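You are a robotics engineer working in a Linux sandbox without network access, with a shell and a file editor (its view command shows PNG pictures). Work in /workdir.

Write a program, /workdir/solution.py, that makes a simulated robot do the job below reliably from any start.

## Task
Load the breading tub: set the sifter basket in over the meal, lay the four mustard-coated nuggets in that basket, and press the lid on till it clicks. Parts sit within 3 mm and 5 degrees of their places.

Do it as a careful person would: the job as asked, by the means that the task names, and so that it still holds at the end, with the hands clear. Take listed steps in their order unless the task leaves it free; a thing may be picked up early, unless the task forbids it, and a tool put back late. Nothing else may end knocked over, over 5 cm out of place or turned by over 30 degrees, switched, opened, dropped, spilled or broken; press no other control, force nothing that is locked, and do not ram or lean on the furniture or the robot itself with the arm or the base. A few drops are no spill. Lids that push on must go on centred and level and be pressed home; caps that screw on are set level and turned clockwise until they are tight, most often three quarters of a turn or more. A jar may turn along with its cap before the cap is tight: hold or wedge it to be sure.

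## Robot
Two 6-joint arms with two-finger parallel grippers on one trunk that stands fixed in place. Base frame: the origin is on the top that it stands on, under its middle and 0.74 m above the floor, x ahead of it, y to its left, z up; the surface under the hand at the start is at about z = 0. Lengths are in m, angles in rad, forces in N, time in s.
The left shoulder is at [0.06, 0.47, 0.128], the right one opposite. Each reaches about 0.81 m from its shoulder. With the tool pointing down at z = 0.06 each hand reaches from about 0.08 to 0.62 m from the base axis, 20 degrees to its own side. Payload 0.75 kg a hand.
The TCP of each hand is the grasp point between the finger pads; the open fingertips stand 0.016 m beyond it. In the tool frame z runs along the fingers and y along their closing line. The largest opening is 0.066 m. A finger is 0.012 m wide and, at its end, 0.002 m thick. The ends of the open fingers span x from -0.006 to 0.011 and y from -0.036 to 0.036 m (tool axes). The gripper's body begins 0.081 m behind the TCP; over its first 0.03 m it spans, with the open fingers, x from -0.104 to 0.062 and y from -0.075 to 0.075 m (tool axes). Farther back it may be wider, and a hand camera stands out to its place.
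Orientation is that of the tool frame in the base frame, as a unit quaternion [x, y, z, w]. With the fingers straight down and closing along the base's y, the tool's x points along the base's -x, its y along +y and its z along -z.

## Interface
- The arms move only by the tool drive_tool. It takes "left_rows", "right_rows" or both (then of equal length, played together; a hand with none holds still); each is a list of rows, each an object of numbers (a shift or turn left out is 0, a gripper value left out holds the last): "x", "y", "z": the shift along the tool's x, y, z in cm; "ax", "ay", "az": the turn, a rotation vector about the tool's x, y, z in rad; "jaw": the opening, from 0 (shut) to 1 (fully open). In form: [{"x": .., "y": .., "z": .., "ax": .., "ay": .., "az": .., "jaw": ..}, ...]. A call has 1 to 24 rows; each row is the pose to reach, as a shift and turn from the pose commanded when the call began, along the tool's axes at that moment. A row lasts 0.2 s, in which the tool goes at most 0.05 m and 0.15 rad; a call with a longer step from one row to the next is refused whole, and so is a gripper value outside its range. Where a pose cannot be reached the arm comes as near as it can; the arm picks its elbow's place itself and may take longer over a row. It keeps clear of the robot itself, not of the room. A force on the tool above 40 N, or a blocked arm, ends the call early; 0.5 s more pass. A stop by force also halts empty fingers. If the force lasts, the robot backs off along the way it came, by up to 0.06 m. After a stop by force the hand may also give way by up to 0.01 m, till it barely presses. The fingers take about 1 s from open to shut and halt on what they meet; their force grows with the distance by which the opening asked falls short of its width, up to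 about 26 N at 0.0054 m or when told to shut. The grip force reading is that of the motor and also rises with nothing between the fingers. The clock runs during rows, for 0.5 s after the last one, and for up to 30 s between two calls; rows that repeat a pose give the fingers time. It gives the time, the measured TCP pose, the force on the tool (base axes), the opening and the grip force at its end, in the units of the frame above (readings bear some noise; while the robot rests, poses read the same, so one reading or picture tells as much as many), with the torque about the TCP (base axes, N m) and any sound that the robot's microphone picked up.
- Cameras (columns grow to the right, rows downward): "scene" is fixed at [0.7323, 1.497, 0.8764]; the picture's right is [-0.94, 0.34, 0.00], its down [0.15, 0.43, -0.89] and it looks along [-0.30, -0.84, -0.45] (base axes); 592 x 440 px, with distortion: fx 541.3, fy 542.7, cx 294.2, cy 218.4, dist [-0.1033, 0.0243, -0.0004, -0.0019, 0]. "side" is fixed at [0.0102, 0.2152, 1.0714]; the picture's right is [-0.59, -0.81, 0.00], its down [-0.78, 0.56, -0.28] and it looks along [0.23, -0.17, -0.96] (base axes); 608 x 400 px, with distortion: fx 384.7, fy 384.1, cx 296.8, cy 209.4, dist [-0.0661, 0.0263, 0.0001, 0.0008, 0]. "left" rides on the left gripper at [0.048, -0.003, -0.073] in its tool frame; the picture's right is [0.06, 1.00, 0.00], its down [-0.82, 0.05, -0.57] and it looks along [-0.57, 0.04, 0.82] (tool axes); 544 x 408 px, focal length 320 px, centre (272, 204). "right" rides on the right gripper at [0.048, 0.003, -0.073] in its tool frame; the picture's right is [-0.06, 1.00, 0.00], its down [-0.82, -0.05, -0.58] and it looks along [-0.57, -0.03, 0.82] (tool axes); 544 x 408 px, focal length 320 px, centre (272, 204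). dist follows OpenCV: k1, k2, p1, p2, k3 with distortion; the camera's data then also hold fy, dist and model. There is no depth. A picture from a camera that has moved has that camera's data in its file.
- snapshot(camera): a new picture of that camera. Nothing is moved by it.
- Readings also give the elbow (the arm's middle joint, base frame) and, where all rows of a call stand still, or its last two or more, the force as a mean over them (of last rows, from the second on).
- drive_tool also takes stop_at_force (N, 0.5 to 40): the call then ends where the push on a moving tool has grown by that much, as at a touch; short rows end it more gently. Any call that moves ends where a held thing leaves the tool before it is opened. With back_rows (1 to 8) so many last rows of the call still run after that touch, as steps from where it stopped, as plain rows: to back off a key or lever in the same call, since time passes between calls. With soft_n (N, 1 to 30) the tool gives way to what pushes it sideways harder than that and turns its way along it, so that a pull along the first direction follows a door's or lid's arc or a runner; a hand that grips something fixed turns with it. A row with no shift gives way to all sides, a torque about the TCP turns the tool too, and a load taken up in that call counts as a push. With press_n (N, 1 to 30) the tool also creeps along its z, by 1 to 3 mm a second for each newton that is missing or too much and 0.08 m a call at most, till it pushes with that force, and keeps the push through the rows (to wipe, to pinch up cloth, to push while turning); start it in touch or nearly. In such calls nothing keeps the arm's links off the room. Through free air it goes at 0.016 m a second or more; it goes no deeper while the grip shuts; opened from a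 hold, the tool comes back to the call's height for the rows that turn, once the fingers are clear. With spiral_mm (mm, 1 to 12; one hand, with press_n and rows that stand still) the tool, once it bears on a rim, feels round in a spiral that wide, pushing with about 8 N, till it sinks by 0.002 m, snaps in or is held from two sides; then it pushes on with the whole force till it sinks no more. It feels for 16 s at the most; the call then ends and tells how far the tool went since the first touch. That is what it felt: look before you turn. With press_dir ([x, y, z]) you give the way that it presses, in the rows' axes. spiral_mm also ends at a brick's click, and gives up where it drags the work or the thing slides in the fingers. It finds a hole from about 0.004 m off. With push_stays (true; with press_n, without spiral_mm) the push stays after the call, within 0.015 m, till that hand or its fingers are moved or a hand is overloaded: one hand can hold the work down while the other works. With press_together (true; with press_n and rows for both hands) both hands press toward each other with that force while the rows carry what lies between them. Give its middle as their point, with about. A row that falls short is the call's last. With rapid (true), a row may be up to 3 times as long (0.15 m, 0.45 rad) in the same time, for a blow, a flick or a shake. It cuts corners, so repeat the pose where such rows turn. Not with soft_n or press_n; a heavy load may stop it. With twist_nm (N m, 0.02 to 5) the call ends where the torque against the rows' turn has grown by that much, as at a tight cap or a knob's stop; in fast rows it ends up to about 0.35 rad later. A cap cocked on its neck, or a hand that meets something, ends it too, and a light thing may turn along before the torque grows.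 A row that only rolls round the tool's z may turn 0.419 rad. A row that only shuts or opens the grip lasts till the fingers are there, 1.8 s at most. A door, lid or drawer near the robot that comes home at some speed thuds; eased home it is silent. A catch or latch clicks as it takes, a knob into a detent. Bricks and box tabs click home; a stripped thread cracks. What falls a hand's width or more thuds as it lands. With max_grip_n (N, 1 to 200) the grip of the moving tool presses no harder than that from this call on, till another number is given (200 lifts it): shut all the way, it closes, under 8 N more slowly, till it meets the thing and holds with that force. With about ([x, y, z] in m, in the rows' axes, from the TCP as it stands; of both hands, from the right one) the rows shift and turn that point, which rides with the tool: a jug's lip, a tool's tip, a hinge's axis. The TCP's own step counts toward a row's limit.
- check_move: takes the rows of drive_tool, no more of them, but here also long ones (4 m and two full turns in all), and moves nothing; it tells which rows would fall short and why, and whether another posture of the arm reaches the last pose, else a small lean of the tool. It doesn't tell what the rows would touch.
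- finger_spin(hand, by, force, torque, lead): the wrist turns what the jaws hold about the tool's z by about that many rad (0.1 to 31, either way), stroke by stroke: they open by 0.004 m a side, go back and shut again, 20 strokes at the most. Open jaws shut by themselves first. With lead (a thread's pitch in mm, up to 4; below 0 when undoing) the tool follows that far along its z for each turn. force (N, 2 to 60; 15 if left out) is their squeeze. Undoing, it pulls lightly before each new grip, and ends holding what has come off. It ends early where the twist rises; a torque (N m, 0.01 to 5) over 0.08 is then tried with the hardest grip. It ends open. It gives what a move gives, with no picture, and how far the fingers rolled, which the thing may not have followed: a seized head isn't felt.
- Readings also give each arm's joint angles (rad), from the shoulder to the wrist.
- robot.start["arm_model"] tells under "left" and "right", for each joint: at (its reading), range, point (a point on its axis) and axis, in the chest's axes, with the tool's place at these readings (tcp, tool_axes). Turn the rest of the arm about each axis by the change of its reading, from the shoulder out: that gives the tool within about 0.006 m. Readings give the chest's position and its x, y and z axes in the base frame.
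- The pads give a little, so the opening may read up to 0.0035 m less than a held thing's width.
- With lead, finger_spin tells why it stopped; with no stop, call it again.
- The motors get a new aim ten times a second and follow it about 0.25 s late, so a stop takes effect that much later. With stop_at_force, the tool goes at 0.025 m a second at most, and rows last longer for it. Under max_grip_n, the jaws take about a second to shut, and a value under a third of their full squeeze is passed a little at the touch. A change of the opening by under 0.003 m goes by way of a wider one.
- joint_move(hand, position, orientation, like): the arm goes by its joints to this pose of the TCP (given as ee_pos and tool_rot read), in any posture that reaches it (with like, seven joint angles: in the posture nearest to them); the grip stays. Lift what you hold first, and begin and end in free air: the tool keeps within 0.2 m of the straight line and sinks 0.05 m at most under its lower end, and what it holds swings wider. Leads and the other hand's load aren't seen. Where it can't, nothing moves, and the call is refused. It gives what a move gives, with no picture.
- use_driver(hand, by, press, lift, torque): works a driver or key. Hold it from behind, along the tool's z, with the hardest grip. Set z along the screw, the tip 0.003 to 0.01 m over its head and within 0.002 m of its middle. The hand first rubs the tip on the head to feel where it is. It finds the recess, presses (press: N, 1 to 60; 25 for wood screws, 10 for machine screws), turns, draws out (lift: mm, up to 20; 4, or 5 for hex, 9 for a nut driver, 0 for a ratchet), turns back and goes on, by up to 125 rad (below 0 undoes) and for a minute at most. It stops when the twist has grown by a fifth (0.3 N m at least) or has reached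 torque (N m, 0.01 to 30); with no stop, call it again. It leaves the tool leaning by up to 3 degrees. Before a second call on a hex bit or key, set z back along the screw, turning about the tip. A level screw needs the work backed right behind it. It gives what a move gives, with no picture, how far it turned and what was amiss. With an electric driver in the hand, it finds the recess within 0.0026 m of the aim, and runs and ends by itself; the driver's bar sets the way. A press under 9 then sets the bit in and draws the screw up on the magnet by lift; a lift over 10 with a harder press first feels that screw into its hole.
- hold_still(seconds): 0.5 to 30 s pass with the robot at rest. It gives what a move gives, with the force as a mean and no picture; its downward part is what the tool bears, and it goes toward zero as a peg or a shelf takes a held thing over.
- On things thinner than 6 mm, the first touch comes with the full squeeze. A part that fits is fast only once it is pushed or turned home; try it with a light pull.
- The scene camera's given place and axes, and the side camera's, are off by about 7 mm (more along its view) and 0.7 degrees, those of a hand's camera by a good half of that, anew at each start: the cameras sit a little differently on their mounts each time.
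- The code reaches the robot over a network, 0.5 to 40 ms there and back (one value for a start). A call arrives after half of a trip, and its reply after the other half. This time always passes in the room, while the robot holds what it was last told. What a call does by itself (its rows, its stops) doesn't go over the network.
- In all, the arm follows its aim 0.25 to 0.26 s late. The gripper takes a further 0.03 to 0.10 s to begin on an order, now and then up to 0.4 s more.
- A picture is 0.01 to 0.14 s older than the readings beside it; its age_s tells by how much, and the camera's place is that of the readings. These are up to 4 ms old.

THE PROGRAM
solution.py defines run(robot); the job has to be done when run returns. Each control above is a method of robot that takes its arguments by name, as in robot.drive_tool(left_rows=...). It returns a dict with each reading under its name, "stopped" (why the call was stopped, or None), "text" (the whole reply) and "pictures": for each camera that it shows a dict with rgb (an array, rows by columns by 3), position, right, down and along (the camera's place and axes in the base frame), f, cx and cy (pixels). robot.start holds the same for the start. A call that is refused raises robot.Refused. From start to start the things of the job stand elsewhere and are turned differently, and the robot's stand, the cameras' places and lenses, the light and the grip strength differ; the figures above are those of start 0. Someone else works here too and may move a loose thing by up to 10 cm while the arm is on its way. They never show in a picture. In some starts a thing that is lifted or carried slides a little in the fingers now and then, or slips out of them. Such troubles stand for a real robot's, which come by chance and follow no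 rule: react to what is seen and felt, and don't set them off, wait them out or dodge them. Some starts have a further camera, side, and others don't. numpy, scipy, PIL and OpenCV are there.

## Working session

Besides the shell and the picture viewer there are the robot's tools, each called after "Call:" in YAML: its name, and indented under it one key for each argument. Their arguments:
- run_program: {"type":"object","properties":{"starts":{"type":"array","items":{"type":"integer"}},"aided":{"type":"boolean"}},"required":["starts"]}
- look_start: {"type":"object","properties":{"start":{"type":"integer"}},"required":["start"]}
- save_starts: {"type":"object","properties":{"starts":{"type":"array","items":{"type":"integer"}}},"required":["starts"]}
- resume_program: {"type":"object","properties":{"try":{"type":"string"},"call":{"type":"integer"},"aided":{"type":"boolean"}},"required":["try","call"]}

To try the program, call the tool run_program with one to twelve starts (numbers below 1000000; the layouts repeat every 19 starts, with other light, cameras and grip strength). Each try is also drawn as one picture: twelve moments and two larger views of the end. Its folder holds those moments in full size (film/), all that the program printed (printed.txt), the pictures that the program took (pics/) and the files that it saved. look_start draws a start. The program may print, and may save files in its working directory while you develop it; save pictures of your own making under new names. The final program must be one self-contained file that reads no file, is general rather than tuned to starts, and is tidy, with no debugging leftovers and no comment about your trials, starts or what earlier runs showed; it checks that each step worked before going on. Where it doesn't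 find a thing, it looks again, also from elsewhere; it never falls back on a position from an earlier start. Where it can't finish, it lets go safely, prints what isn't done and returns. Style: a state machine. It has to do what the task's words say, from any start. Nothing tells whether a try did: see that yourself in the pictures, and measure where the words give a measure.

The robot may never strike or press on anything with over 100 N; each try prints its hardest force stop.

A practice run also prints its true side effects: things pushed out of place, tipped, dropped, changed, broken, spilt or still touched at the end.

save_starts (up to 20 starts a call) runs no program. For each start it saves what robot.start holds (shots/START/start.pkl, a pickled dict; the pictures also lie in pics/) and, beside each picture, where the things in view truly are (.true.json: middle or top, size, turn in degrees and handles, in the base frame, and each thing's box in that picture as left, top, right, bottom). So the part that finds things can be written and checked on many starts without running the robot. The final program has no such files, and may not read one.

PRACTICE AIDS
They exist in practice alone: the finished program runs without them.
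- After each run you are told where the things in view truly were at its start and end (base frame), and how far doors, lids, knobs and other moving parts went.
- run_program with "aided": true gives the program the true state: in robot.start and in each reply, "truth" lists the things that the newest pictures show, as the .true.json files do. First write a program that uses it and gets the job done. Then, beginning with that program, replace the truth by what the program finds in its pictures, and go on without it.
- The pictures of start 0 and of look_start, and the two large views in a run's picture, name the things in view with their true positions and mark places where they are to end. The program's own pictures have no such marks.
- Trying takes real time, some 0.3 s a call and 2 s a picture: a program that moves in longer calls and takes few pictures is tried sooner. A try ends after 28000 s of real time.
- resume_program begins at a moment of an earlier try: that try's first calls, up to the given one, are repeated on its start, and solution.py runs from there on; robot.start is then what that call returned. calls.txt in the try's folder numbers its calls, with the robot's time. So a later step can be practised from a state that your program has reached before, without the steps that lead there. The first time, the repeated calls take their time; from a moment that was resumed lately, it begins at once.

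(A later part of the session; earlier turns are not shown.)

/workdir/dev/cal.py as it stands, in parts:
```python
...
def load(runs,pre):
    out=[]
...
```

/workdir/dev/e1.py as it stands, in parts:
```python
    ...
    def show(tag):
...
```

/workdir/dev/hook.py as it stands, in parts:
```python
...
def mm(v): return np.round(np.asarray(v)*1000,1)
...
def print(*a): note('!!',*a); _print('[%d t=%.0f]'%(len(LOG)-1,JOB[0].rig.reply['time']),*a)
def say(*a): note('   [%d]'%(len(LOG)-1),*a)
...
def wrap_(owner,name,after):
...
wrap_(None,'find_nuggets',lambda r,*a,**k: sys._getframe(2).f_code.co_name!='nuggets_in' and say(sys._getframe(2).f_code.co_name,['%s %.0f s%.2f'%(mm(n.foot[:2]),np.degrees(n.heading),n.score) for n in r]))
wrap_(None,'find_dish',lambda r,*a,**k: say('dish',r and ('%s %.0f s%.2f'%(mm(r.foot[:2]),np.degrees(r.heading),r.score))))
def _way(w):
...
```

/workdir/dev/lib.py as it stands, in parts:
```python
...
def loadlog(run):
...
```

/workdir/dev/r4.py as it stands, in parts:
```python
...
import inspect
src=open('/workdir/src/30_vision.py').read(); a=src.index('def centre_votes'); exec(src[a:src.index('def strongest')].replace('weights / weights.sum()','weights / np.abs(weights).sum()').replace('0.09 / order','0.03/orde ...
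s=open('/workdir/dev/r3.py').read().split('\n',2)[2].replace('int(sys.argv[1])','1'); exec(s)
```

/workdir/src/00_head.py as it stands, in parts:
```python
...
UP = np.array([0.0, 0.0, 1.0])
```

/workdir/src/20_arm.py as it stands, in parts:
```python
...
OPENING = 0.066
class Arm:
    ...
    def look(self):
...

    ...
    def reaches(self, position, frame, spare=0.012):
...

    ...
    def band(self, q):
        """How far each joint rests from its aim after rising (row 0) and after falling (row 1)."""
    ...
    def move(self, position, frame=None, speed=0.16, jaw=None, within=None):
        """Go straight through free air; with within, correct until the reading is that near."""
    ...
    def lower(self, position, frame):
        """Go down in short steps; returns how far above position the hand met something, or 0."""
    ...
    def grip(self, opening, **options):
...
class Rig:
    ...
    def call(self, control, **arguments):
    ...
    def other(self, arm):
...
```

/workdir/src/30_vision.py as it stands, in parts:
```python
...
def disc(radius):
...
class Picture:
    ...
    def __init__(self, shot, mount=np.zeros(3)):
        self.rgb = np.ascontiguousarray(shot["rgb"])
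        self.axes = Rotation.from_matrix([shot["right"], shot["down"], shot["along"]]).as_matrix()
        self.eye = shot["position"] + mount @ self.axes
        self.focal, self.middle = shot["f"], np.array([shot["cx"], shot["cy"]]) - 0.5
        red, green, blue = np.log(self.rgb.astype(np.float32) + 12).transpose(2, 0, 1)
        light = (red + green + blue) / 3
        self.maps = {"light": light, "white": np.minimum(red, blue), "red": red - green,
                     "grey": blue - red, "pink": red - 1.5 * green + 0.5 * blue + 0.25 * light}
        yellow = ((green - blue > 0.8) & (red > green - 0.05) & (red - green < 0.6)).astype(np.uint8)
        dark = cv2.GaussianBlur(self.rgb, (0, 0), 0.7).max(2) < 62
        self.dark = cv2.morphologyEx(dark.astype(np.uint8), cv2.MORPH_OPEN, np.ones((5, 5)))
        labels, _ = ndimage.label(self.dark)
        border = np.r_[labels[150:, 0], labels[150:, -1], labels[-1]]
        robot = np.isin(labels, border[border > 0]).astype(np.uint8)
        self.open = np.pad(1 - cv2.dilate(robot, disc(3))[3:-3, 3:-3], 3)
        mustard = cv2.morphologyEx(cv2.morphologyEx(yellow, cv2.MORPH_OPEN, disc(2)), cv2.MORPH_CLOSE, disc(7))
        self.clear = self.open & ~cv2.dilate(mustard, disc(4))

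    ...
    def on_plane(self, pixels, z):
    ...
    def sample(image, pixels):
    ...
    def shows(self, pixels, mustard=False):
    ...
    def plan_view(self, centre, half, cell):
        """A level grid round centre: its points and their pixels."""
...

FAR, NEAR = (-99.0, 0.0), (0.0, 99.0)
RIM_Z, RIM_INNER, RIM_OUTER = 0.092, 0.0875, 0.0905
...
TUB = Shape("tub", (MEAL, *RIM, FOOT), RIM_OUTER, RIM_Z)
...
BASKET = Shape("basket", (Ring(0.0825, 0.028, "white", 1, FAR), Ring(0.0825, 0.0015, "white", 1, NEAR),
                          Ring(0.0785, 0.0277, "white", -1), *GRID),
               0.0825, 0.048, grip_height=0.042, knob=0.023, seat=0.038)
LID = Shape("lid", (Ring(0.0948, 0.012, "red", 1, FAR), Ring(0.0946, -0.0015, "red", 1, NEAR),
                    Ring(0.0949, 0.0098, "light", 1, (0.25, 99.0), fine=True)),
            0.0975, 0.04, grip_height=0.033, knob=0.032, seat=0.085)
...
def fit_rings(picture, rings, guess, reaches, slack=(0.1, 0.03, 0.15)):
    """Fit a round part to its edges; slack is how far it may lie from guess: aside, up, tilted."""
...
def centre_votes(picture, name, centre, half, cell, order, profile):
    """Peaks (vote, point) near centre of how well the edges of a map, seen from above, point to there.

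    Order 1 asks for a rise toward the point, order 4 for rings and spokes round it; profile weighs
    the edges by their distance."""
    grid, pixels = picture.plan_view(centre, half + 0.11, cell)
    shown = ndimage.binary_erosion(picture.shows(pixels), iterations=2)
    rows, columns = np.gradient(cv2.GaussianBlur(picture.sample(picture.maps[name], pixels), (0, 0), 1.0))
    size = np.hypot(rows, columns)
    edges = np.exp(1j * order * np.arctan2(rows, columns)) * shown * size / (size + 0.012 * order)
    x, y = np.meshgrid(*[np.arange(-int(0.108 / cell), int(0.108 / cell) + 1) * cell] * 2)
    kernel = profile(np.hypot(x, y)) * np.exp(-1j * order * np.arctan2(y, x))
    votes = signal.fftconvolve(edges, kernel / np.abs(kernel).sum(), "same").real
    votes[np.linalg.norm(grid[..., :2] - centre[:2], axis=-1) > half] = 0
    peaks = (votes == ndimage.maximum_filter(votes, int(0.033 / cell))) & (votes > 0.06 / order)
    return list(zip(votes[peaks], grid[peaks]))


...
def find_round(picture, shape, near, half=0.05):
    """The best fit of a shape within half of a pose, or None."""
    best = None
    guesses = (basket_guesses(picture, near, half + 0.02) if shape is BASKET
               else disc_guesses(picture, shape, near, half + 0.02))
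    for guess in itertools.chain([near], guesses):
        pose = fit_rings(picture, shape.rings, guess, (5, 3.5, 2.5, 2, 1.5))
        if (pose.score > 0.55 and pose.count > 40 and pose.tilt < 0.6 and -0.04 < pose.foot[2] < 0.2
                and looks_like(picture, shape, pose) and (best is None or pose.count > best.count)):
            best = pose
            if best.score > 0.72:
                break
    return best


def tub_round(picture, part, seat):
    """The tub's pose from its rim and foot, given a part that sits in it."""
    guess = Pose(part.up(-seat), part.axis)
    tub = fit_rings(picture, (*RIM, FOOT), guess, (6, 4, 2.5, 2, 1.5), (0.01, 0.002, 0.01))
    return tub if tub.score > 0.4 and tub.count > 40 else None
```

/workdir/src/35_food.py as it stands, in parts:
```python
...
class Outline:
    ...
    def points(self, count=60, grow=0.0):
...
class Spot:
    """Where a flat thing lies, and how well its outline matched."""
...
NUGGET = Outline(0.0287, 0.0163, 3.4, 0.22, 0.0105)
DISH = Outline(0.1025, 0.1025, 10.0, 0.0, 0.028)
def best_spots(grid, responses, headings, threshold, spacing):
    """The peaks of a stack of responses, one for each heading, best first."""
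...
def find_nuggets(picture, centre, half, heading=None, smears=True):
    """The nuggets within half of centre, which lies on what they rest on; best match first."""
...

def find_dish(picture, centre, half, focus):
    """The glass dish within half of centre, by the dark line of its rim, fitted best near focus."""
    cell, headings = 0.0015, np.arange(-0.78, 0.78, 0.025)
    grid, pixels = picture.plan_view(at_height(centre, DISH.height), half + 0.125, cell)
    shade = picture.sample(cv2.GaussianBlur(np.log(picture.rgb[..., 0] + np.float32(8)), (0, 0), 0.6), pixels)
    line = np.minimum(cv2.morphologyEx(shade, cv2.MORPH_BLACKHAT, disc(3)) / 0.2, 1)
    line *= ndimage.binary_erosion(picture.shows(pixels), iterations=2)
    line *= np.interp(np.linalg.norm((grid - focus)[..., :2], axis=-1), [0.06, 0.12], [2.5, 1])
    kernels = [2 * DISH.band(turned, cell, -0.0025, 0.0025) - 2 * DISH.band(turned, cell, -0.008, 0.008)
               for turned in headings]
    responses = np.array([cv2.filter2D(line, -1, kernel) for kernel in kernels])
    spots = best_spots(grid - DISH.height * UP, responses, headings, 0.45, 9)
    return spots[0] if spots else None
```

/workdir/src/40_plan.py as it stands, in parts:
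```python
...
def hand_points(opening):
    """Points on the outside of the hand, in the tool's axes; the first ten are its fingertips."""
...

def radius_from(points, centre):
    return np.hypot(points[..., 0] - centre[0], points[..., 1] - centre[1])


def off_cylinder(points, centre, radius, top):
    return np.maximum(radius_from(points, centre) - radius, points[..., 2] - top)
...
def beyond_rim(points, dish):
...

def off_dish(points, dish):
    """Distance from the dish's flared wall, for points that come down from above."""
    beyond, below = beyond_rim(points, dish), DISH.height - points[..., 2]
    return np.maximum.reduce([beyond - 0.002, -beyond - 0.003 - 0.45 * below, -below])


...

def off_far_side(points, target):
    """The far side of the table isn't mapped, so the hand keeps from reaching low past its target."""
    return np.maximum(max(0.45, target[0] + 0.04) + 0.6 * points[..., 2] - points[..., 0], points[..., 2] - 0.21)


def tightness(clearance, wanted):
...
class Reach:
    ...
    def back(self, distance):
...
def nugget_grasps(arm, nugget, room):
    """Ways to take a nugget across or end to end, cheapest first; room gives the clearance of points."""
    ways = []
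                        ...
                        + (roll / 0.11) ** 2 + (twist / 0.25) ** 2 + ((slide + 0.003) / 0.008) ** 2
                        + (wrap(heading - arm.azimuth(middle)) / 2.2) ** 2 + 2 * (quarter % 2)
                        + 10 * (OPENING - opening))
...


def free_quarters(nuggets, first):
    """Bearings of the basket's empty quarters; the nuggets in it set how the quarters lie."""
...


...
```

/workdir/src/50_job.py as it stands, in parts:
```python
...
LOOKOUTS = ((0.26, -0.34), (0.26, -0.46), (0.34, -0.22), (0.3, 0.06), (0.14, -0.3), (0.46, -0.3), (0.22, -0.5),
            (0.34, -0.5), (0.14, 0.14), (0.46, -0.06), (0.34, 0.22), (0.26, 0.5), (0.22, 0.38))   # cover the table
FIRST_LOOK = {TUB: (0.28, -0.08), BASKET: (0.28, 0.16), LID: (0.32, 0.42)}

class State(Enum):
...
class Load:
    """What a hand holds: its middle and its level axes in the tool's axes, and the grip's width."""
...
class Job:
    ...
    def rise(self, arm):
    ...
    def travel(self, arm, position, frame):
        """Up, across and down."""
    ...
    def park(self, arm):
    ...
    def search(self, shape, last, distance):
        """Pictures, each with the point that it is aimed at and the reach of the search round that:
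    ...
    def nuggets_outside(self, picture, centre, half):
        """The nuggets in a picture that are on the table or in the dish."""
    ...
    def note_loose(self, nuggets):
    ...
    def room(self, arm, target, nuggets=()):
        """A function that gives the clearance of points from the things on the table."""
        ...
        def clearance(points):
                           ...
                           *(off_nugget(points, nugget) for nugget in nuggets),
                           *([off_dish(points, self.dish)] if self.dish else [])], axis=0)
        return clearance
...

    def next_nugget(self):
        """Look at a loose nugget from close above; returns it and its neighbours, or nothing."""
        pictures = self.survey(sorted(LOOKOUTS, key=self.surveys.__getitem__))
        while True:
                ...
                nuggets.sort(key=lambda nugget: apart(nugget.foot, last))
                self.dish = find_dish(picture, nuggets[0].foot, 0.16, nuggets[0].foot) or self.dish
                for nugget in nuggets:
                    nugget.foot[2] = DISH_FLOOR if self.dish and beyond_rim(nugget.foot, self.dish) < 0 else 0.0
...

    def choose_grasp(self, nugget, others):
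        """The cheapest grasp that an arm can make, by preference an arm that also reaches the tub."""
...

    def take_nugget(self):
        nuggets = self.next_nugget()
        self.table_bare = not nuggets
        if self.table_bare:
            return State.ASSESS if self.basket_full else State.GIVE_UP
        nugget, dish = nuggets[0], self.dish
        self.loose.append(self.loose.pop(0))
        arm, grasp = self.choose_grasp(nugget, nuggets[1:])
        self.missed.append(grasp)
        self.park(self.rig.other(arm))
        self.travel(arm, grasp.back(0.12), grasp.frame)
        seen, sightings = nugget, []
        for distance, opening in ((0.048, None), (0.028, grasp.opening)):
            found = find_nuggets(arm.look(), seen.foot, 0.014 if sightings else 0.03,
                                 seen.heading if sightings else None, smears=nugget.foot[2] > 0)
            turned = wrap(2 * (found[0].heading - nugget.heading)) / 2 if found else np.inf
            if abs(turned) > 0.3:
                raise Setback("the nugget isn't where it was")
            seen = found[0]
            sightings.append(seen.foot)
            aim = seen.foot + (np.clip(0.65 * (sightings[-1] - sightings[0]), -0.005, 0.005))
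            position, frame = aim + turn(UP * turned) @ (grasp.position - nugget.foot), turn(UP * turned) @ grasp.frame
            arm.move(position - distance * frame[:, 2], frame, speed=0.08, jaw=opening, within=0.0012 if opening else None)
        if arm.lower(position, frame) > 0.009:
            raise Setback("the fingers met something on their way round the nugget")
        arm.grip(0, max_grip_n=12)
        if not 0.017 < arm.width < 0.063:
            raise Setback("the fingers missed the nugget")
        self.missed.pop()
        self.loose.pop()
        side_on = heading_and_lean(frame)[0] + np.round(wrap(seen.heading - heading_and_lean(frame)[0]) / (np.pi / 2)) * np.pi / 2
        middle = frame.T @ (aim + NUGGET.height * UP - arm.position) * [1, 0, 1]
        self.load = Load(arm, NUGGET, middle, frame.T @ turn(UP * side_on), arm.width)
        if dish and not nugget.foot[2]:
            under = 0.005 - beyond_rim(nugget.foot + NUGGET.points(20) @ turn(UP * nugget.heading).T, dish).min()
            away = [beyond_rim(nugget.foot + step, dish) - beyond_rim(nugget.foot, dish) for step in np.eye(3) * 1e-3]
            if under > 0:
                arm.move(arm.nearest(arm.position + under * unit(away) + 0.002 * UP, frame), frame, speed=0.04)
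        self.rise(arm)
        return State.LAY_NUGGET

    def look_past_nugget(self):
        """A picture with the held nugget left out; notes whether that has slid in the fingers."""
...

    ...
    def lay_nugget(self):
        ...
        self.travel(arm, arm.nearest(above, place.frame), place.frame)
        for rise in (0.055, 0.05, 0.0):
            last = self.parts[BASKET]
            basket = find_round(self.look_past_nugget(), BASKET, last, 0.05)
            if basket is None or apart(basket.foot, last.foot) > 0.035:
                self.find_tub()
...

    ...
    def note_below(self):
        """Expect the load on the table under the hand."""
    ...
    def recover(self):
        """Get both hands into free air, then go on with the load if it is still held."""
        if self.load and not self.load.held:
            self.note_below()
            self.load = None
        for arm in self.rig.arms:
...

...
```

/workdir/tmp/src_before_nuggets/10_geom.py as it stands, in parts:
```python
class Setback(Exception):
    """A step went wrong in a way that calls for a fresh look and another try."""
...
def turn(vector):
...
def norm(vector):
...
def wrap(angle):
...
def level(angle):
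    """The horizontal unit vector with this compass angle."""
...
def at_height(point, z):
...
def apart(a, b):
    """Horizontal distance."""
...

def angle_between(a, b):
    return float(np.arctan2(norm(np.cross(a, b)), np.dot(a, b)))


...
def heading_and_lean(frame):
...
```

```bash
cd /workdir; cat > dev/ed.py <<'E'
def sub(path, old, new):
    s=open(path).read(); assert s.count(old)==1, (path, old, s.count(old)); open(path,'w').write(s.replace(old,new))
def block(path, a, b, new):
    s=open(path).read(); assert s.count(a)==1,(a,s.count(a)); i=s.index(a); j=s.index(b,i) if b else len(s); open(path,'w').write(s[:i]+new+s[j:])
J='src/50_job.py'; A='src/20_arm.py'; F='src/35_food.py'; P='src/40_plan.py'; V='src/30_vision.py'; H='dev/hook.py'
E
python - <<'E'
exec(open('dev/ed.py').read())
block(F,'def find_dish',None,'''def dish_matches(picture, centre, half, headings, focus=None):
    """How well the dark line of the glass dish's rim shows, for each heading and each place round centre."""
    cell = 0.0015
    grid, pixels = picture.plan_view(at_height(centre, DISH.height), half + 0.125, cell)
    shade = picture.sample(cv2.GaussianBlur(np.log(picture.rgb[..., 0] + np.float32(8)), (0, 0), 0.6), pixels)
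    line = np.minimum(cv2.morphologyEx(shade, cv2.MORPH_BLACKHAT, disc(3)) / 0.2, 1)
    line *= ndimage.binary_erosion(picture.shows(pixels), iterations=2)
    if focus is not None:
        line *= np.interp(radius_from(grid, focus), [0.06, 0.12], [2.5, 1])
    kernels = [2 * DISH.band(turned, cell, -0.0025, 0.0025) - 2 * DISH.band(turned, cell, -0.008, 0.008)
               for turned in headings]
    responses = np.array([cv2.filter2D(line, -1, kernel, borderType=cv2.BORDER_CONSTANT) for kernel in kernels])
    return grid - DISH.height * UP, responses


def find_dish(picture, centre, half):
    """The dish in a picture that shows most of its rim, or None."""
    headings = np.arange(-0.78, 0.78, 0.03)
    spots = best_spots(*dish_matches(picture, centre, half, headings), headings, 0.3, 9)
    return spots[0] if spots else None


def refit_dish(picture, dish, focus):
    """The known dish in this picture, which may show little of it, fitted best near focus."""
    turns = np.arange(-4, 5) * 0.02
    grid, responses = dish_matches(picture, dish.foot, 0.025, dish.heading + turns, focus)
    responses -= 150 * radius_from(grid, dish.foot) ** 2 + 5 * turns[:, None, None] ** 2
    return best_spots(grid, responses, dish.heading + turns, -1.0, 9)[0]
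''')
sub(P,'''def radius_from(points, centre):
    return np.hypot(points[..., 0] - centre[0], points[..., 1] - centre[1])


''','')
sub('src/10_geom.py','''def angle_between''','''def radius_from(points, centre):
    return np.hypot(points[..., 0] - centre[0], points[..., 1] - centre[1])


def angle_between''')
sub(V,'green - blue > 0.8','green - blue > 0.62')
sub(V,'''def tub_round''','''def follow_round(picture, shape, last):
    """The pose of a part that is expected within a few millimetres of last, or None."""
    pose = fit_rings(picture, shape.rings, last, FINE_REACHES)
    if pose.score > 0.42 and pose.count > 80 and norm(pose.foot - last.foot) < 0.006:
        return pose
    return find_round(picture, shape, last)


def tub_round''')
sub(V,'guess, (5, 3.5, 2.5, 2, 1.5))','guess, FINE_REACHES)')
sub(V,'''FAR, NEAR =''','''FINE_REACHES = (5, 3.5, 2.5, 2, 1.5)      # pixels searched across the edges, round by round
FAR, NEAR =''')
sub(V,'votes[np.linalg.norm(grid[..., :2] - centre[:2], axis=-1) > half] = 0','votes[radius_from(grid, centre) > half] = 0')
block(P,'def off_dish','def off_far_side','''def off_dish(points, dish, target):
    """Distance from the dish's flared wall, for points that have to stay on the target's side of it."""
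    beyond, below = beyond_rim(points, dish), DISH.height - points[..., 2]
    inside = beyond_rim(target, dish) < 0
    return np.maximum(-beyond - 0.003 - 0.45 * below if inside else beyond - 0.002, -below)


def off_robot(points, arm):
    return np.minimum(off_cylinder(points, arm.shoulder, 0.078, 0.1), off_cylinder(points, np.zeros(3), 0.06, 2.0))


''')
sub(P,'''+ 2 * (quarter % 2)''','''+ 3 * (quarter % 2)''')
sub(P,'''def free_quarters''','''def roomier_shifts(nugget, hand, room):
    """Shifts along the table that make room at both sides of a nugget, best first; the hand's points go along."""
    axes = turn(UP * nugget.heading)
    sides = nugget.foot + np.array([[x, y, 0.02] for x in (-0.013, 0.007) for y in (-0.032, 0.032)]) @ axes.T
    moving = np.r_[nugget.foot + NUGGET.height * UP + NUGGET.points(20) @ axes.T, hand]
    shifts = np.array([level(a) * length for a in np.arange(24) * np.pi / 12 for length in np.arange(0.015, 0.07, 0.005)])
    costs = tightness(room(sides + shifts[:, None]).min(1), 0.011) + np.linalg.norm(shifts, axis=1) / 0.015
    for share in (0.5, 1.0):
        costs += tightness(room(moving + share * shifts[:, None]).min(1), 0.004)
    return shifts[np.argsort(costs)]


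def free_quarters''')
sub(J,'off_dish(points, self.dish)]','off_dish(points, self.dish, target)]')
sub(J,'FIRST_LOOK = {TUB: (0.28, -0.08), BASKET: (0.28, 0.16), LID: (0.32, 0.42)}','FIRST_LOOK = {TUB: (0.28, -0.08), BASKET: (0.28, 0.16), LID: (0.32, 0.42), DISH: LOOKOUTS[0]}')
sub(J,'''    def next_nugget(self):
        """Look at a loose nugget from close above; returns it and its neighbours, or nothing."""
''','''    def look_over_dish(self):
        """Find the dish from high above, where all its rim shows, and note the nuggets round it."""
        for picture, near, _ in itertools.islice(self.search(DISH, self.dish and self.dish.foot, 0.37), 5):
            self.note_loose(self.nuggets_outside(picture, near, 0.27))
            dish = find_dish(picture, near, 0.16)
            if dish:
                last, self.dish = self.dish, dish
                return last is not None and apart(last.foot, dish.foot) < 0.03
        return True

    def next_nugget(self):
        """Look at a loose nugget from close above; returns it and its neighbours, or nothing."""
''')
sub(J,'''                self.dish = find_dish(picture, nuggets[0].foot, 0.16, nuggets[0].foot) or self.dish
''','''                self.dish = self.dish and refit_dish(picture, self.dish, nuggets[0].foot)
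''')
block(J,'    def take_nugget(self):','    def look_past_nugget','''    def take_nugget(self):
        if not (self.loose and self.dish and apart(self.loose[0].foot, self.dish.foot) > 0.3):
            any(self.look_over_dish() for _ in range(3))
        nuggets = self.next_nugget()
        self.table_bare = not nuggets
        if self.table_bare:
            return State.ASSESS if self.basket_full else State.GIVE_UP
        nugget, *others = nuggets
        self.loose.append(self.loose.pop(0))
        arm, grasp = self.choose_grasp(nugget, others)
        self.missed.append(grasp)
        self.park(self.rig.other(arm))
        self.travel(arm, grasp.back(0.12), grasp.frame)
        seen, position, frame = self.close_in(arm, nugget, grasp)
        if arm.lower(position, frame) > 0.009:
            raise Setback("the fingers met something on their way round the nugget")
        end_to_end = abs(grasp.frame[:, 1] @ level(nugget.heading)) > 0.7
        arm.grip(0, max_grip_n=4 if end_to_end else 12)
        if not (0.045 < arm.width < 0.063 if end_to_end else 0.017 < arm.width < 0.045):
            raise Setback("the fingers missed the nugget")
        if end_to_end:
            self.slide_clear(arm, nugget, grasp, others)
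            return State.TAKE_NUGGET
        self.missed.pop()
        self.loose.pop()
        heading = heading_and_lean(frame)[0]
        heading += np.pi * (abs(wrap(seen.heading - heading)) > np.pi / 2)
        middle = frame.T @ (seen.foot + NUGGET.height * UP - arm.position) * [1, 0, 1]
        self.load = Load(arm, NUGGET, middle, frame.T @ turn(UP * heading), arm.width)
        self.rise(arm)
        return State.LAY_NUGGET

    @staticmethod
    def close_in(arm, nugget, grasp):
        """Come down on a nugget in two looks; returns it and the grasp's pose, corrected by what they show."""
        seen = None
        for distance, opening in ((0.048, None), (0.028, grasp.opening)):
            found = find_nuggets(arm.look(), (seen or nugget).foot, 0.014 if seen else 0.03,
                                 seen and seen.heading, smears=nugget.foot[2] > 0)
            turned = wrap(2 * (found[0].heading - nugget.heading)) / 2 if found else np.inf
            if abs(turned) > 0.3:
                raise Setback("the nugget isn't where it was")
            drift = np.clip(0.65 * (found[0].foot - seen.foot), -0.005, 0.005) if seen else 0.0
            seen = Spot(found[0].foot + drift, found[0].heading, found[0].score)
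            position, frame = seen.foot + turn(UP * turned) @ (grasp.position - nugget.foot), turn(UP * turned) @ grasp.frame
            arm.move(position - distance * frame[:, 2], frame, speed=0.08, jaw=opening, within=opening and 0.0012)
        return seen, position, frame

    def slide_clear(self, arm, nugget, grasp, others):
        """A nugget held end to end would slip out if lifted: slide it to where it can be taken across."""
        hand = grasp.position + hand_points(OPENING) @ grasp.frame.T
        for shift in roomier_shifts(nugget, hand, self.room(arm, nugget.foot, others)):
            if arm.reaches(arm.position + shift, arm.frame):
                self.loose.insert(0, Spot(self.loose.pop().foot + shift, nugget.heading, nugget.score))
                arm.move(arm.position + shift + 0.001 * UP, speed=0.04)
                break
        arm.grip(OPENING)
        self.rise(arm)

''')
sub(J,'''        for rise in (0.055, 0.05, 0.0):
            last = self.parts[BASKET]
            basket = find_round(self.look_past_nugget(), BASKET, last, 0.05)
''','''        for rise, find in ((0.053, find_round), (0.0, follow_round)):
            last = self.parts[BASKET]
            basket = find(self.look_past_nugget(), BASKET, last)
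''')
sub(J,'''        if self.load and not self.load.held:
            self.note_below()
''','''        self.rig.call("hold_still", seconds=1.0)
        if self.load and not self.load.held:
            self.note_below()
''')
sub(H,"wrap_(None,'find_dish',","wrap_(None,'follow_round',lambda r,*a: say('follow',*((mm(r.foot),'tilt %.1f s%.2f n%d'%(np.degrees(r.tilt),r.score,r.count)) if r else ('none',))))\nwrap_(None,'roomier_shifts',lambda r,*a: say('slide',mm(r[0])))\nwrap_(None,'refit_dish',lambda r,*a,**k: say('refit','%s %.0f s%.2f'%(mm(r.foot[:2]),np.degrees(r.heading),r.score)))\nwrap_(None,'find_dish',")
E
./mk.sh dev/hook.py
cat > dev/d6.py <<'E'
exec(open('/workdir/dev/lib.py').read())
rng=np.random.default_rng(0)
for run in sorted(glob.glob('/workdir/runs/01[2-9]*')):
    L=loadlog(run.split('/')[-1])
    for i,e in enumerate(L):
        d=[t for t in e['truth'] or [] if 'dish' in t['name']]
        if d: D=Spot(at_height(d[0]['centre'],0),wrap(4*np.radians(d[0]['yaw']))/4,1)
        if e['tag']=='take_nugget view' and not ('013_start53' in run and i>48):
            pic=e['pic']; c=pic.on_plane([272,100],0.0)
            if pic.eye[2]>.3:
                f=find_dish(pic,c,.16); print(run[-11:],i,'wide',apart(c,D.foot).__round__(2),f and ((f.foot-D.foot)[:2]*1e3,round(np.degrees(f.heading-D.heading)),round(f.score,2))); continue
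            N=[n for n in find_nuggets(pic,at_height(c,.0025),.08)]
            T=[np.array(t['centre']) for t in e['truth'] if 'nugget' in t['name']]
            if not N: continue
            n=N[0]; t=min(T,key=lambda t:apart(t,n.foot))
            if beyond_rim(t,D)>.07: continue
            r=[refit_dish(pic,Spot(D.foot+at_height(n.foot-t+rng.normal(0,.006,3),0),D.heading+rng.normal(0,.03),1),n.foot) for k in range(3)]
            print(run[-11:],i,'   true gap %.0f'%(beyond_rim(t,D)*1e3),'err',np.array([beyond_rim(n.foot,f)-beyond_rim(t,D) for f in r])*1e3)
E
python dev/d6.py
```

```text
012_start25 29 wide 0.07 (array([4.5, 0.3]), 3, np.float32(0.71))
012_start25 30    true gap -33 err [2.6 1.8 2.2]
012_start25 38    true gap -59 err [1.2 1.7 0.7]
012_start25 46 wide 0.07 (array([ 4.7, -0.3]), 3, np.float32(0.66))
012_start25 47 wide 0.21 (array([ 31.6, 319.8]), 5, np.float32(0.36))
012_start25 48 wide 0.49 None
012_start25 57 wide 0.07 (array([4.8, 1.3]), 3, np.float32(0.72))
012_start25 58 wide 0.21 None
012_start25 59 wide 0.49 None
012_start25 60 wide 0.74 None
012_start25 61 wide 0.21 None
012_start25 62 wide 0.15 (array([10.3, -4.2]), 3, np.float32(0.3))
012_start25 63 wide 0.15 (array([ 9.4, 16.8]), 3, np.float32(0.71))
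012_start25 64    true gap 25 err [1.4 2.1 2.3]
012_start25 68    true gap 50 err [6.1 5.4 5.7]
013_start39 16 wide 0.15 (array([-5.1, -0.5]), 3, np.float32(0.39))
013_start39 17    true gap 32 err [ 0.1 -0.8  0. ]
013_start39 25    true gap 32 err [2.9 1.3 2.5]
013_start39 29    true gap 32 err [1.8 1.5 2.5]
013_start39 33    true gap 33 err [ 0.3 -0.5 -0.1]
013_start39 37    true gap 33 err [1.5 1.6 1.1]
013_start39 41    true gap 34 err [ 0.9 -0.3 -0.3]
013_start39 45    true gap 34 err [2.8 1.7 1.3]
013_start39 49    true gap 28 err [1.6 1.7 1.5]
013_start39 57    true gap 51 err [1.4 1.8 2.2]
013_start39 61    true gap 51 err [0.8 1.2 1. ]
013_start39 65    true gap 51 err [2.6 1.3 1.8]
013_start41 28 wide 0.11 (array([13.5,  5.1]), 0, np.float32(0.59))
013_start41 29    true gap -30 err [2.5 1.3 1.2]
013_start41 35    true gap -39 err [2.2 1.5 1.1]
013_start41 43    true gap -39 err [0.5 0.3 1.1]
013_start41 51    true gap 56 err [ 0.7 -0.2  0.4]
013_start41 59    true gap 20 err [2.6 1.9 2.9]
013_start51 20 wide 0.15 (array([12.6,  9.7]), -2, np.float32(0.6))
013_start51 21    true gap 29 err [ 0.6 -0.2  0. ]
013_start51 29    true gap 31 err [2.4 2.8 4.1]
013_start51 37 wide 0.24 (array([20.2,  1.4]), 0, np.float32(0.38))
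013_start51 38 wide 0.04 (array([ 7.9, 13.9]), -2, np.float32(0.68))
013_start51 39 wide 0.34 None
013_start51 48 wide 0.24 None
013_start51 49    true gap 42 err [1.1 1.4 0.6]
013_start51 53    true gap 64 err [-1.5 -0.7 -0.6]
013_start53 22 wide 0.06 (array([ 11.1, -10.4]), -2, np.float32(0.73))
013_start53 23    true gap -40 err [3.1 3.  2.7]
013_start53 31    true gap 40 err [1.2 1.4 1.5]
013_start53 35    true gap 61 err [1.7 1.8 1.1]
013_start53 43 wide 0.12 (array([  6.4, -13.8]), -2, np.float32(0.5))
013_start53 44    true gap 25 err [3.8 1.9 3.3]
013_start53 48    true gap 47 err [0.2 2.1 2. ]
```

```bash
cd /workdir && cat mk.sh && wc -l src/*.py && cat src/00_head.py src/10_geom.py src/20_arm.py
```

```text
#!/bin/bash
cd /workdir; cat src/*.py "$@" > solution.py; python -m py_compile solution.py
   20 src/00_head.py
   68 src/10_geom.py
  232 src/20_arm.py
  312 src/30_vision.py
  120 src/35_food.py
  155 src/40_plan.py
  642 src/50_job.py
 1549 total
"""Load the breading tub: basket in, four nuggets in the basket, lid pressed on.

The arms' readings lie some millimetres and degrees off the truth, so all fine work is
measured in the hand cameras, relative to the fingers or to the tub. One hand carries a round
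part while the other hand's camera watches it go in.
"""
import copy
import itertools
import re
from collections import Counter
from dataclasses import dataclass, field
from enum import Enum

import cv2
import numpy as np
from scipy import ndimage, signal
from scipy.spatial.transform import Rotation

UP = np.array([0.0, 0.0, 1.0])


class Setback(Exception):
    """A step went wrong in a way that calls for a fresh look and another try."""


# ---------------------------------------------------------------- geometry

def turn(vector):
    return Rotation.from_rotvec(vector).as_matrix()


def turn_vector(matrix):
    return Rotation.from_matrix(matrix).as_rotvec()


def norm(vector):
    return float(np.linalg.norm(vector))


def unit(vector):
    return np.asarray(vector, float) / max(norm(vector), 1e-12)


def wrap(angle):
    return (angle + np.pi) % (2 * np.pi) - np.pi


def level(angle):
    """The horizontal unit vector with this compass angle."""
    return np.array([np.cos(angle), np.sin(angle), 0.0])


def bearing(vector):
    return float(np.arctan2(vector[1], vector[0]))


def at_height(point, z):
    return np.array([point[0], point[1], z])


def apart(a, b):
    """Horizontal distance."""
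    return norm(np.asarray(a)[:2] - np.asarray(b)[:2])


def radius_from(points, centre):
    return np.hypot(points[..., 0] - centre[0], points[..., 1] - centre[1])


def angle_between(a, b):
    return float(np.arctan2(norm(np.cross(a, b)), np.dot(a, b)))


def aligning(a, b):
    """The least rotation that takes direction a to direction b."""
    return turn(unit(np.cross(a, b)) * angle_between(a, b))


def tool_frame(heading, lean=(0.0, 0.0)):
    """Tool axes with the camera looking toward heading; lean swings the fingers that way (rad)."""
    return turn([lean[1], -lean[0], 0.0]) @ turn(UP * heading) @ np.diag([-1.0, 1.0, -1.0])


def heading_and_lean(frame):
    swing = aligning(-UP, frame[:, 2])
    vector = turn_vector(swing)
    return bearing(-(swing.T @ frame)[:, 0]), np.array([-vector[1], vector[0]])


# ---------------------------------------------------------------- arms

JOINTS = [0, 1, 3, 4, 5, 6]           # the moving ones among an arm's seven readings
FLANGE = np.array([[0.0, 0.0, 1.0], [0.0, 1.0, 0.0], [-1.0, 0.0, 0.0]])
STIFFNESS = 180 * np.array([1, 1, 1, 0.4, 0.4, 0.4])   # N m / rad
OPENING = 0.066


class Arm:
    """One arm. Its joints stick within a band round their aim, so each is aimed past its goal."""

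    def __init__(self, rig, name):
        self.rig, self.name = rig, name
        model = rig.robot.start["arm_model"][name]
        points = np.array(model["point"])
        self.shoulder = points[1] + rig.robot.start["chest position"]
        self.side = np.sign(model["axis"][0][2])
        self.upper = norm(points[3] - points[1])
        self.fore = norm(points[5] - points[3])
        self.hand = norm(model["tcp"] - points[5])
        rise = np.arctan2((points[3] - points[1])[2],
                          (points[3] - points[1]) @ level(self.side * model["at"][0]))
        self.crook = np.pi / 2 - model["at"][1] - rise
        self.limits = np.array(model["range"])[JOINTS] + [0.06, -0.06]
        self.limits[4, 0] = 0.2       # stay off the wrist's singular pose
        self.learnt = np.zeros((2, 6))
        self.aim = self.joints - self.band(self.joints).mean(0)
        self.mounts = []              # sightings of the camera's offset from its given place

    def reading(self, key):
        return np.array(self.rig.reply[f"{self.name}_{key}"], float)

    @property
    def position(self):
        return self.reading("ee_pos")

    @property
    def frame(self):
        return Rotation.from_quat(self.reading("tool_rot")).as_matrix()

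    @property
    def joints(self):
        return self.reading("joint angles")[JOINTS]

    @property
    def width(self):
        return float(self.reading("width"))

    @property
    def mount(self):
        return np.median(self.mounts, 0) if self.mounts else np.zeros(3)

    def look(self):
        shot = self.rig.robot.snapshot(camera=self.name)["pictures"][self.name]
        if len(self.mounts) < 3 and self.width > OPENING - 0.001:
            offset = camera_offset(Picture(shot), self.position, self.frame, self.width)
            self.mounts += [] if offset is None else [offset]
        return Picture(shot, self.mount)

    def azimuth(self, point):
        return bearing(point - self.shoulder)

    def forward(self, q):
        rise = np.pi / 2 - self.crook - q[1]
        slope = np.pi / 2 - q[1] - q[2]
        out = level(self.side * q[0])
        wrist = (self.shoulder + self.upper * (np.cos(rise) * out + np.sin(rise) * UP)
                 + self.fore * (np.cos(slope) * out + np.sin(slope) * UP))
        frame = (Rotation.from_euler("ZY", [self.side * q[0], -slope]) * Rotation.from_euler(
            "XYX", [self.side * q[3], q[4], self.side * q[5]])).as_matrix() @ FLANGE
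        return wrist + self.hand * frame[:, 2], frame

    def inverse(self, position, frame, spare=0.004):
        """Joint angles for a pose, or None if it isn't in reach with this much to spare."""
        span = position - self.hand * frame[:, 2] - self.shoulder
        length = norm(span)
        if not 0.1 + spare < length < self.upper + self.fore - spare:
            return None
        lift = np.arccos((self.upper**2 + length**2 - self.fore**2) / (2 * self.upper * length))
        inner = np.arccos((self.upper**2 + self.fore**2 - length**2) / (2 * self.upper * self.fore))
        rise = np.arctan2(span[2], norm(span[:2])) + lift
        slope = rise + inner - np.pi
        forearm = Rotation.from_euler("ZY", [bearing(span), -slope]).as_matrix()
        a, b, c = Rotation.from_matrix(forearm.T @ frame @ FLANGE.T).as_euler("XYX")
        q = np.array([self.side * bearing(span), np.pi / 2 - self.crook - rise,
                      rise - slope + self.crook, self.side * a, b, self.side * c])
        inside = np.all(q > self.limits[:, 0] + 5 * spare) and np.all(q < self.limits[:, 1] - 5 * spare)
        return q if inside and abs(a) < 1.7 else None

    def reaches(self, position, frame, spare=0.012):
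        return self.inverse(position, frame, spare) is not None

    def nearest(self, position, frame):
        """The point in reach that is nearest to position, toward the shoulder or away from it."""
        for step in sorted(np.arange(-0.2, 0.2, 0.004), key=abs):
            point = position + step * level(self.azimuth(position))
            if self.reaches(point, frame, 0.006):
                return point
        return position

    def band(self, q):
        """How far each joint rests from its aim after rising (row 0) and after falling (row 1)."""
        elbow = self.upper * np.sin(q[1] + self.crook)
        hand = self.hand * np.sin(q[1] + q[2] + q[4])
        rising = [-5, 2 + 25 * elbow, 2, -3, -4 + 35 * hand, -6]
        falling = [5, 18 + 80 * elbow + 30 * hand, 20 + 60 * hand, 3, 70 * hand, 6]
        return np.array([rising, falling]) / 1000 + self.learnt

    def rows(self, poses):
        start, axes = self.forward(self.aim)
        steps = [[*(axes.T @ (position - start) * 100), *turn_vector(axes.T @ frame)] for position, frame in poses]
        return [dict(zip(("x", "y", "z", "ax", "ay", "az"), map(float, step))) for step in steps]

    def drive(self, aims, jaw=None, **options):
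        """Run one row for each set of joint aims; returns why it was stopped, if it was."""
        rows = self.rows(map(self.forward, aims))
        if jaw is not None:
            rows = [dict(row, jaw=float(np.clip(jaw / OPENING, 0, 1))) for row in rows]
        stopped = self.rig.call("drive_tool", **{f"{self.name}_rows": rows}, **options)["stopped"]
        self.aim = aims[-1]
        if stopped:
            self.aim = self.joints - self.band(self.joints).mean(0)
        return stopped

    def route(self, position, frame, speed):
        """Joint angles along a straight line, eased at both ends; the wrist rolls the free way."""
        ends = []
        for point, axes in ((self.position, self.frame), (position, frame)):
            heading, lean = heading_and_lean(axes)
            wrist = point - self.hand * axes[:, 2]
            ends.append(np.r_[point, self.azimuth(wrist) + wrap(heading - self.azimuth(wrist)), lean])
        change = ends[1] - ends[0]
        count = 1 + int(np.ceil(max(norm(change[:3]) / (speed * 0.2), norm(change[3:]) / 0.1)))
        steps = np.minimum(np.minimum(np.arange(1, count + 2), np.arange(count + 1, 0, -1)), 2.0)
        path = []
        for share in np.cumsum(steps) / steps.sum():
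            way = ends[0] + share * change
            path.append(self.inverse(way[:3], tool_frame(way[3], way[4:]), 0.002))
        if path[-1] is None:
            raise Setback(f"the {self.name} hand can't reach {np.round(position, 3)}")
        return [q for q in path if q is not None]

    def follow(self, path, jaw=None, learn=True, **options):
        """Lead the joints along a path, each aimed beyond it by its friction."""
        for first in range(0, len(path), 10):
            before = self.joints
            q, aim, aims, way = before, self.aim, [], np.zeros(6)
            for goal in path[first:first + 10]:
                moves = np.abs(goal - q) > 0.0008
                way = np.where(moves, np.sign(goal - q), way)
                band = self.band(goal)
                ahead = np.where(moves, goal - np.where(way > 0, band[0], band[1]), aim)
                (p0, r0), (p1, r1) = self.forward(aim), self.forward(ahead)
                parts = int(np.ceil(max(norm(p1 - p0) / 0.045, norm(turn_vector(r0.T @ r1)) / 0.135, 0.1)))
                aims += [aim + (ahead - aim) * (i + 1) / parts for i in range(parts)]
                q, aim = np.where(moves, goal, q), ahead
            for i in range(0, len(aims), 24):
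                stopped = self.drive(aims[i:i + 24], jaw, **options)
                if stopped:
                    return stopped
            if learn:
                miss = np.clip(self.joints - q, -0.012, 0.012)
                self.learnt[0] += np.where(way > 0, 0.8 * miss, 0)
                self.learnt[1] += np.where(way < 0, 0.8 * miss, 0)
        return None

    def move(self, position, frame=None, speed=0.16, jaw=None, within=None):
        """Go straight through free air; with within, correct until the reading is that near."""
        frame = self.frame if frame is None else frame
        for _ in range(5 if within else 1):
            stopped = self.follow(self.route(position, frame, speed), jaw)
            miss = self.position - position
            if stopped or norm(miss) > 0.03:
                raise Setback(f"the {self.name} hand was stopped ({stopped or 'fell short'})")
            if within and norm(miss * [1, 1, 0.5]) < within:
                break

    def lower(self, position, frame):
        """Go down in short steps; returns how far above position the hand met something, or 0."""
        start = self.position
        count = int(np.ceil(norm(position - start) / 0.011))
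        for step in range(1, count + 1):
            goal = start + (position - start) * step / count
            stopped = self.follow(self.route(goal, frame, 0.04), learn=False)
            if stopped:
                raise Setback(f"the {self.name} hand was stopped ({stopped})")
            if self.position[2] > goal[2] + 0.0055:
                return self.position[2] - position[2]
        return 0.0

    def pushing_down(self):
        """The change of the joints' aims that adds about one newton of push, straight down."""
        height = self.forward(self.joints)[0][2]
        return np.array([height - self.forward(self.joints + step)[0][2] for step in np.eye(6) * 1e-4]) / 1e-4 / STIFFNESS

    def allows(self, poses):
        """Whether the robot would follow these poses without meeting itself."""
        reply = self.rig.robot.check_move(**{f"{self.name}_rows": self.rows(poses)})
        return "every row is in reach" in reply["text"]

    def grip(self, opening, **options):
        self.drive([self.aim] * 3, opening, **options)

    def reset_aim(self):
        """In free air, after a stop: give the arm an absolute aim, so that it is known again."""
        position, frame = self.forward(self.aim)
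        self.rig.call("joint_move", hand=self.name, position=position.tolist(),
                      orientation=Rotation.from_matrix(frame).as_quat().tolist(),
                      like=np.insert(self.aim, 2, 0.0).tolist())


class Rig:
    """The robot with its newest readings."""

    def __init__(self, robot):
        self.robot, self.reply = robot, robot.start
        self.left, self.right = Arm(self, "left"), Arm(self, "right")
        self.arms = (self.left, self.right)
        self.clicked = False      # whether the lid was heard to click

    def call(self, control, **arguments):
        try:
            self.reply = getattr(self.robot, control)(**arguments)
        except self.robot.Refused as refusal:
            raise Setback(f"{control} was refused: {refusal}") from refusal
        self.clicked |= bool(re.search("snap|click", str(self.reply.get("heard"))))
        return self.reply

    def other(self, arm):
        return self.right if arm is self.left else self.left
```

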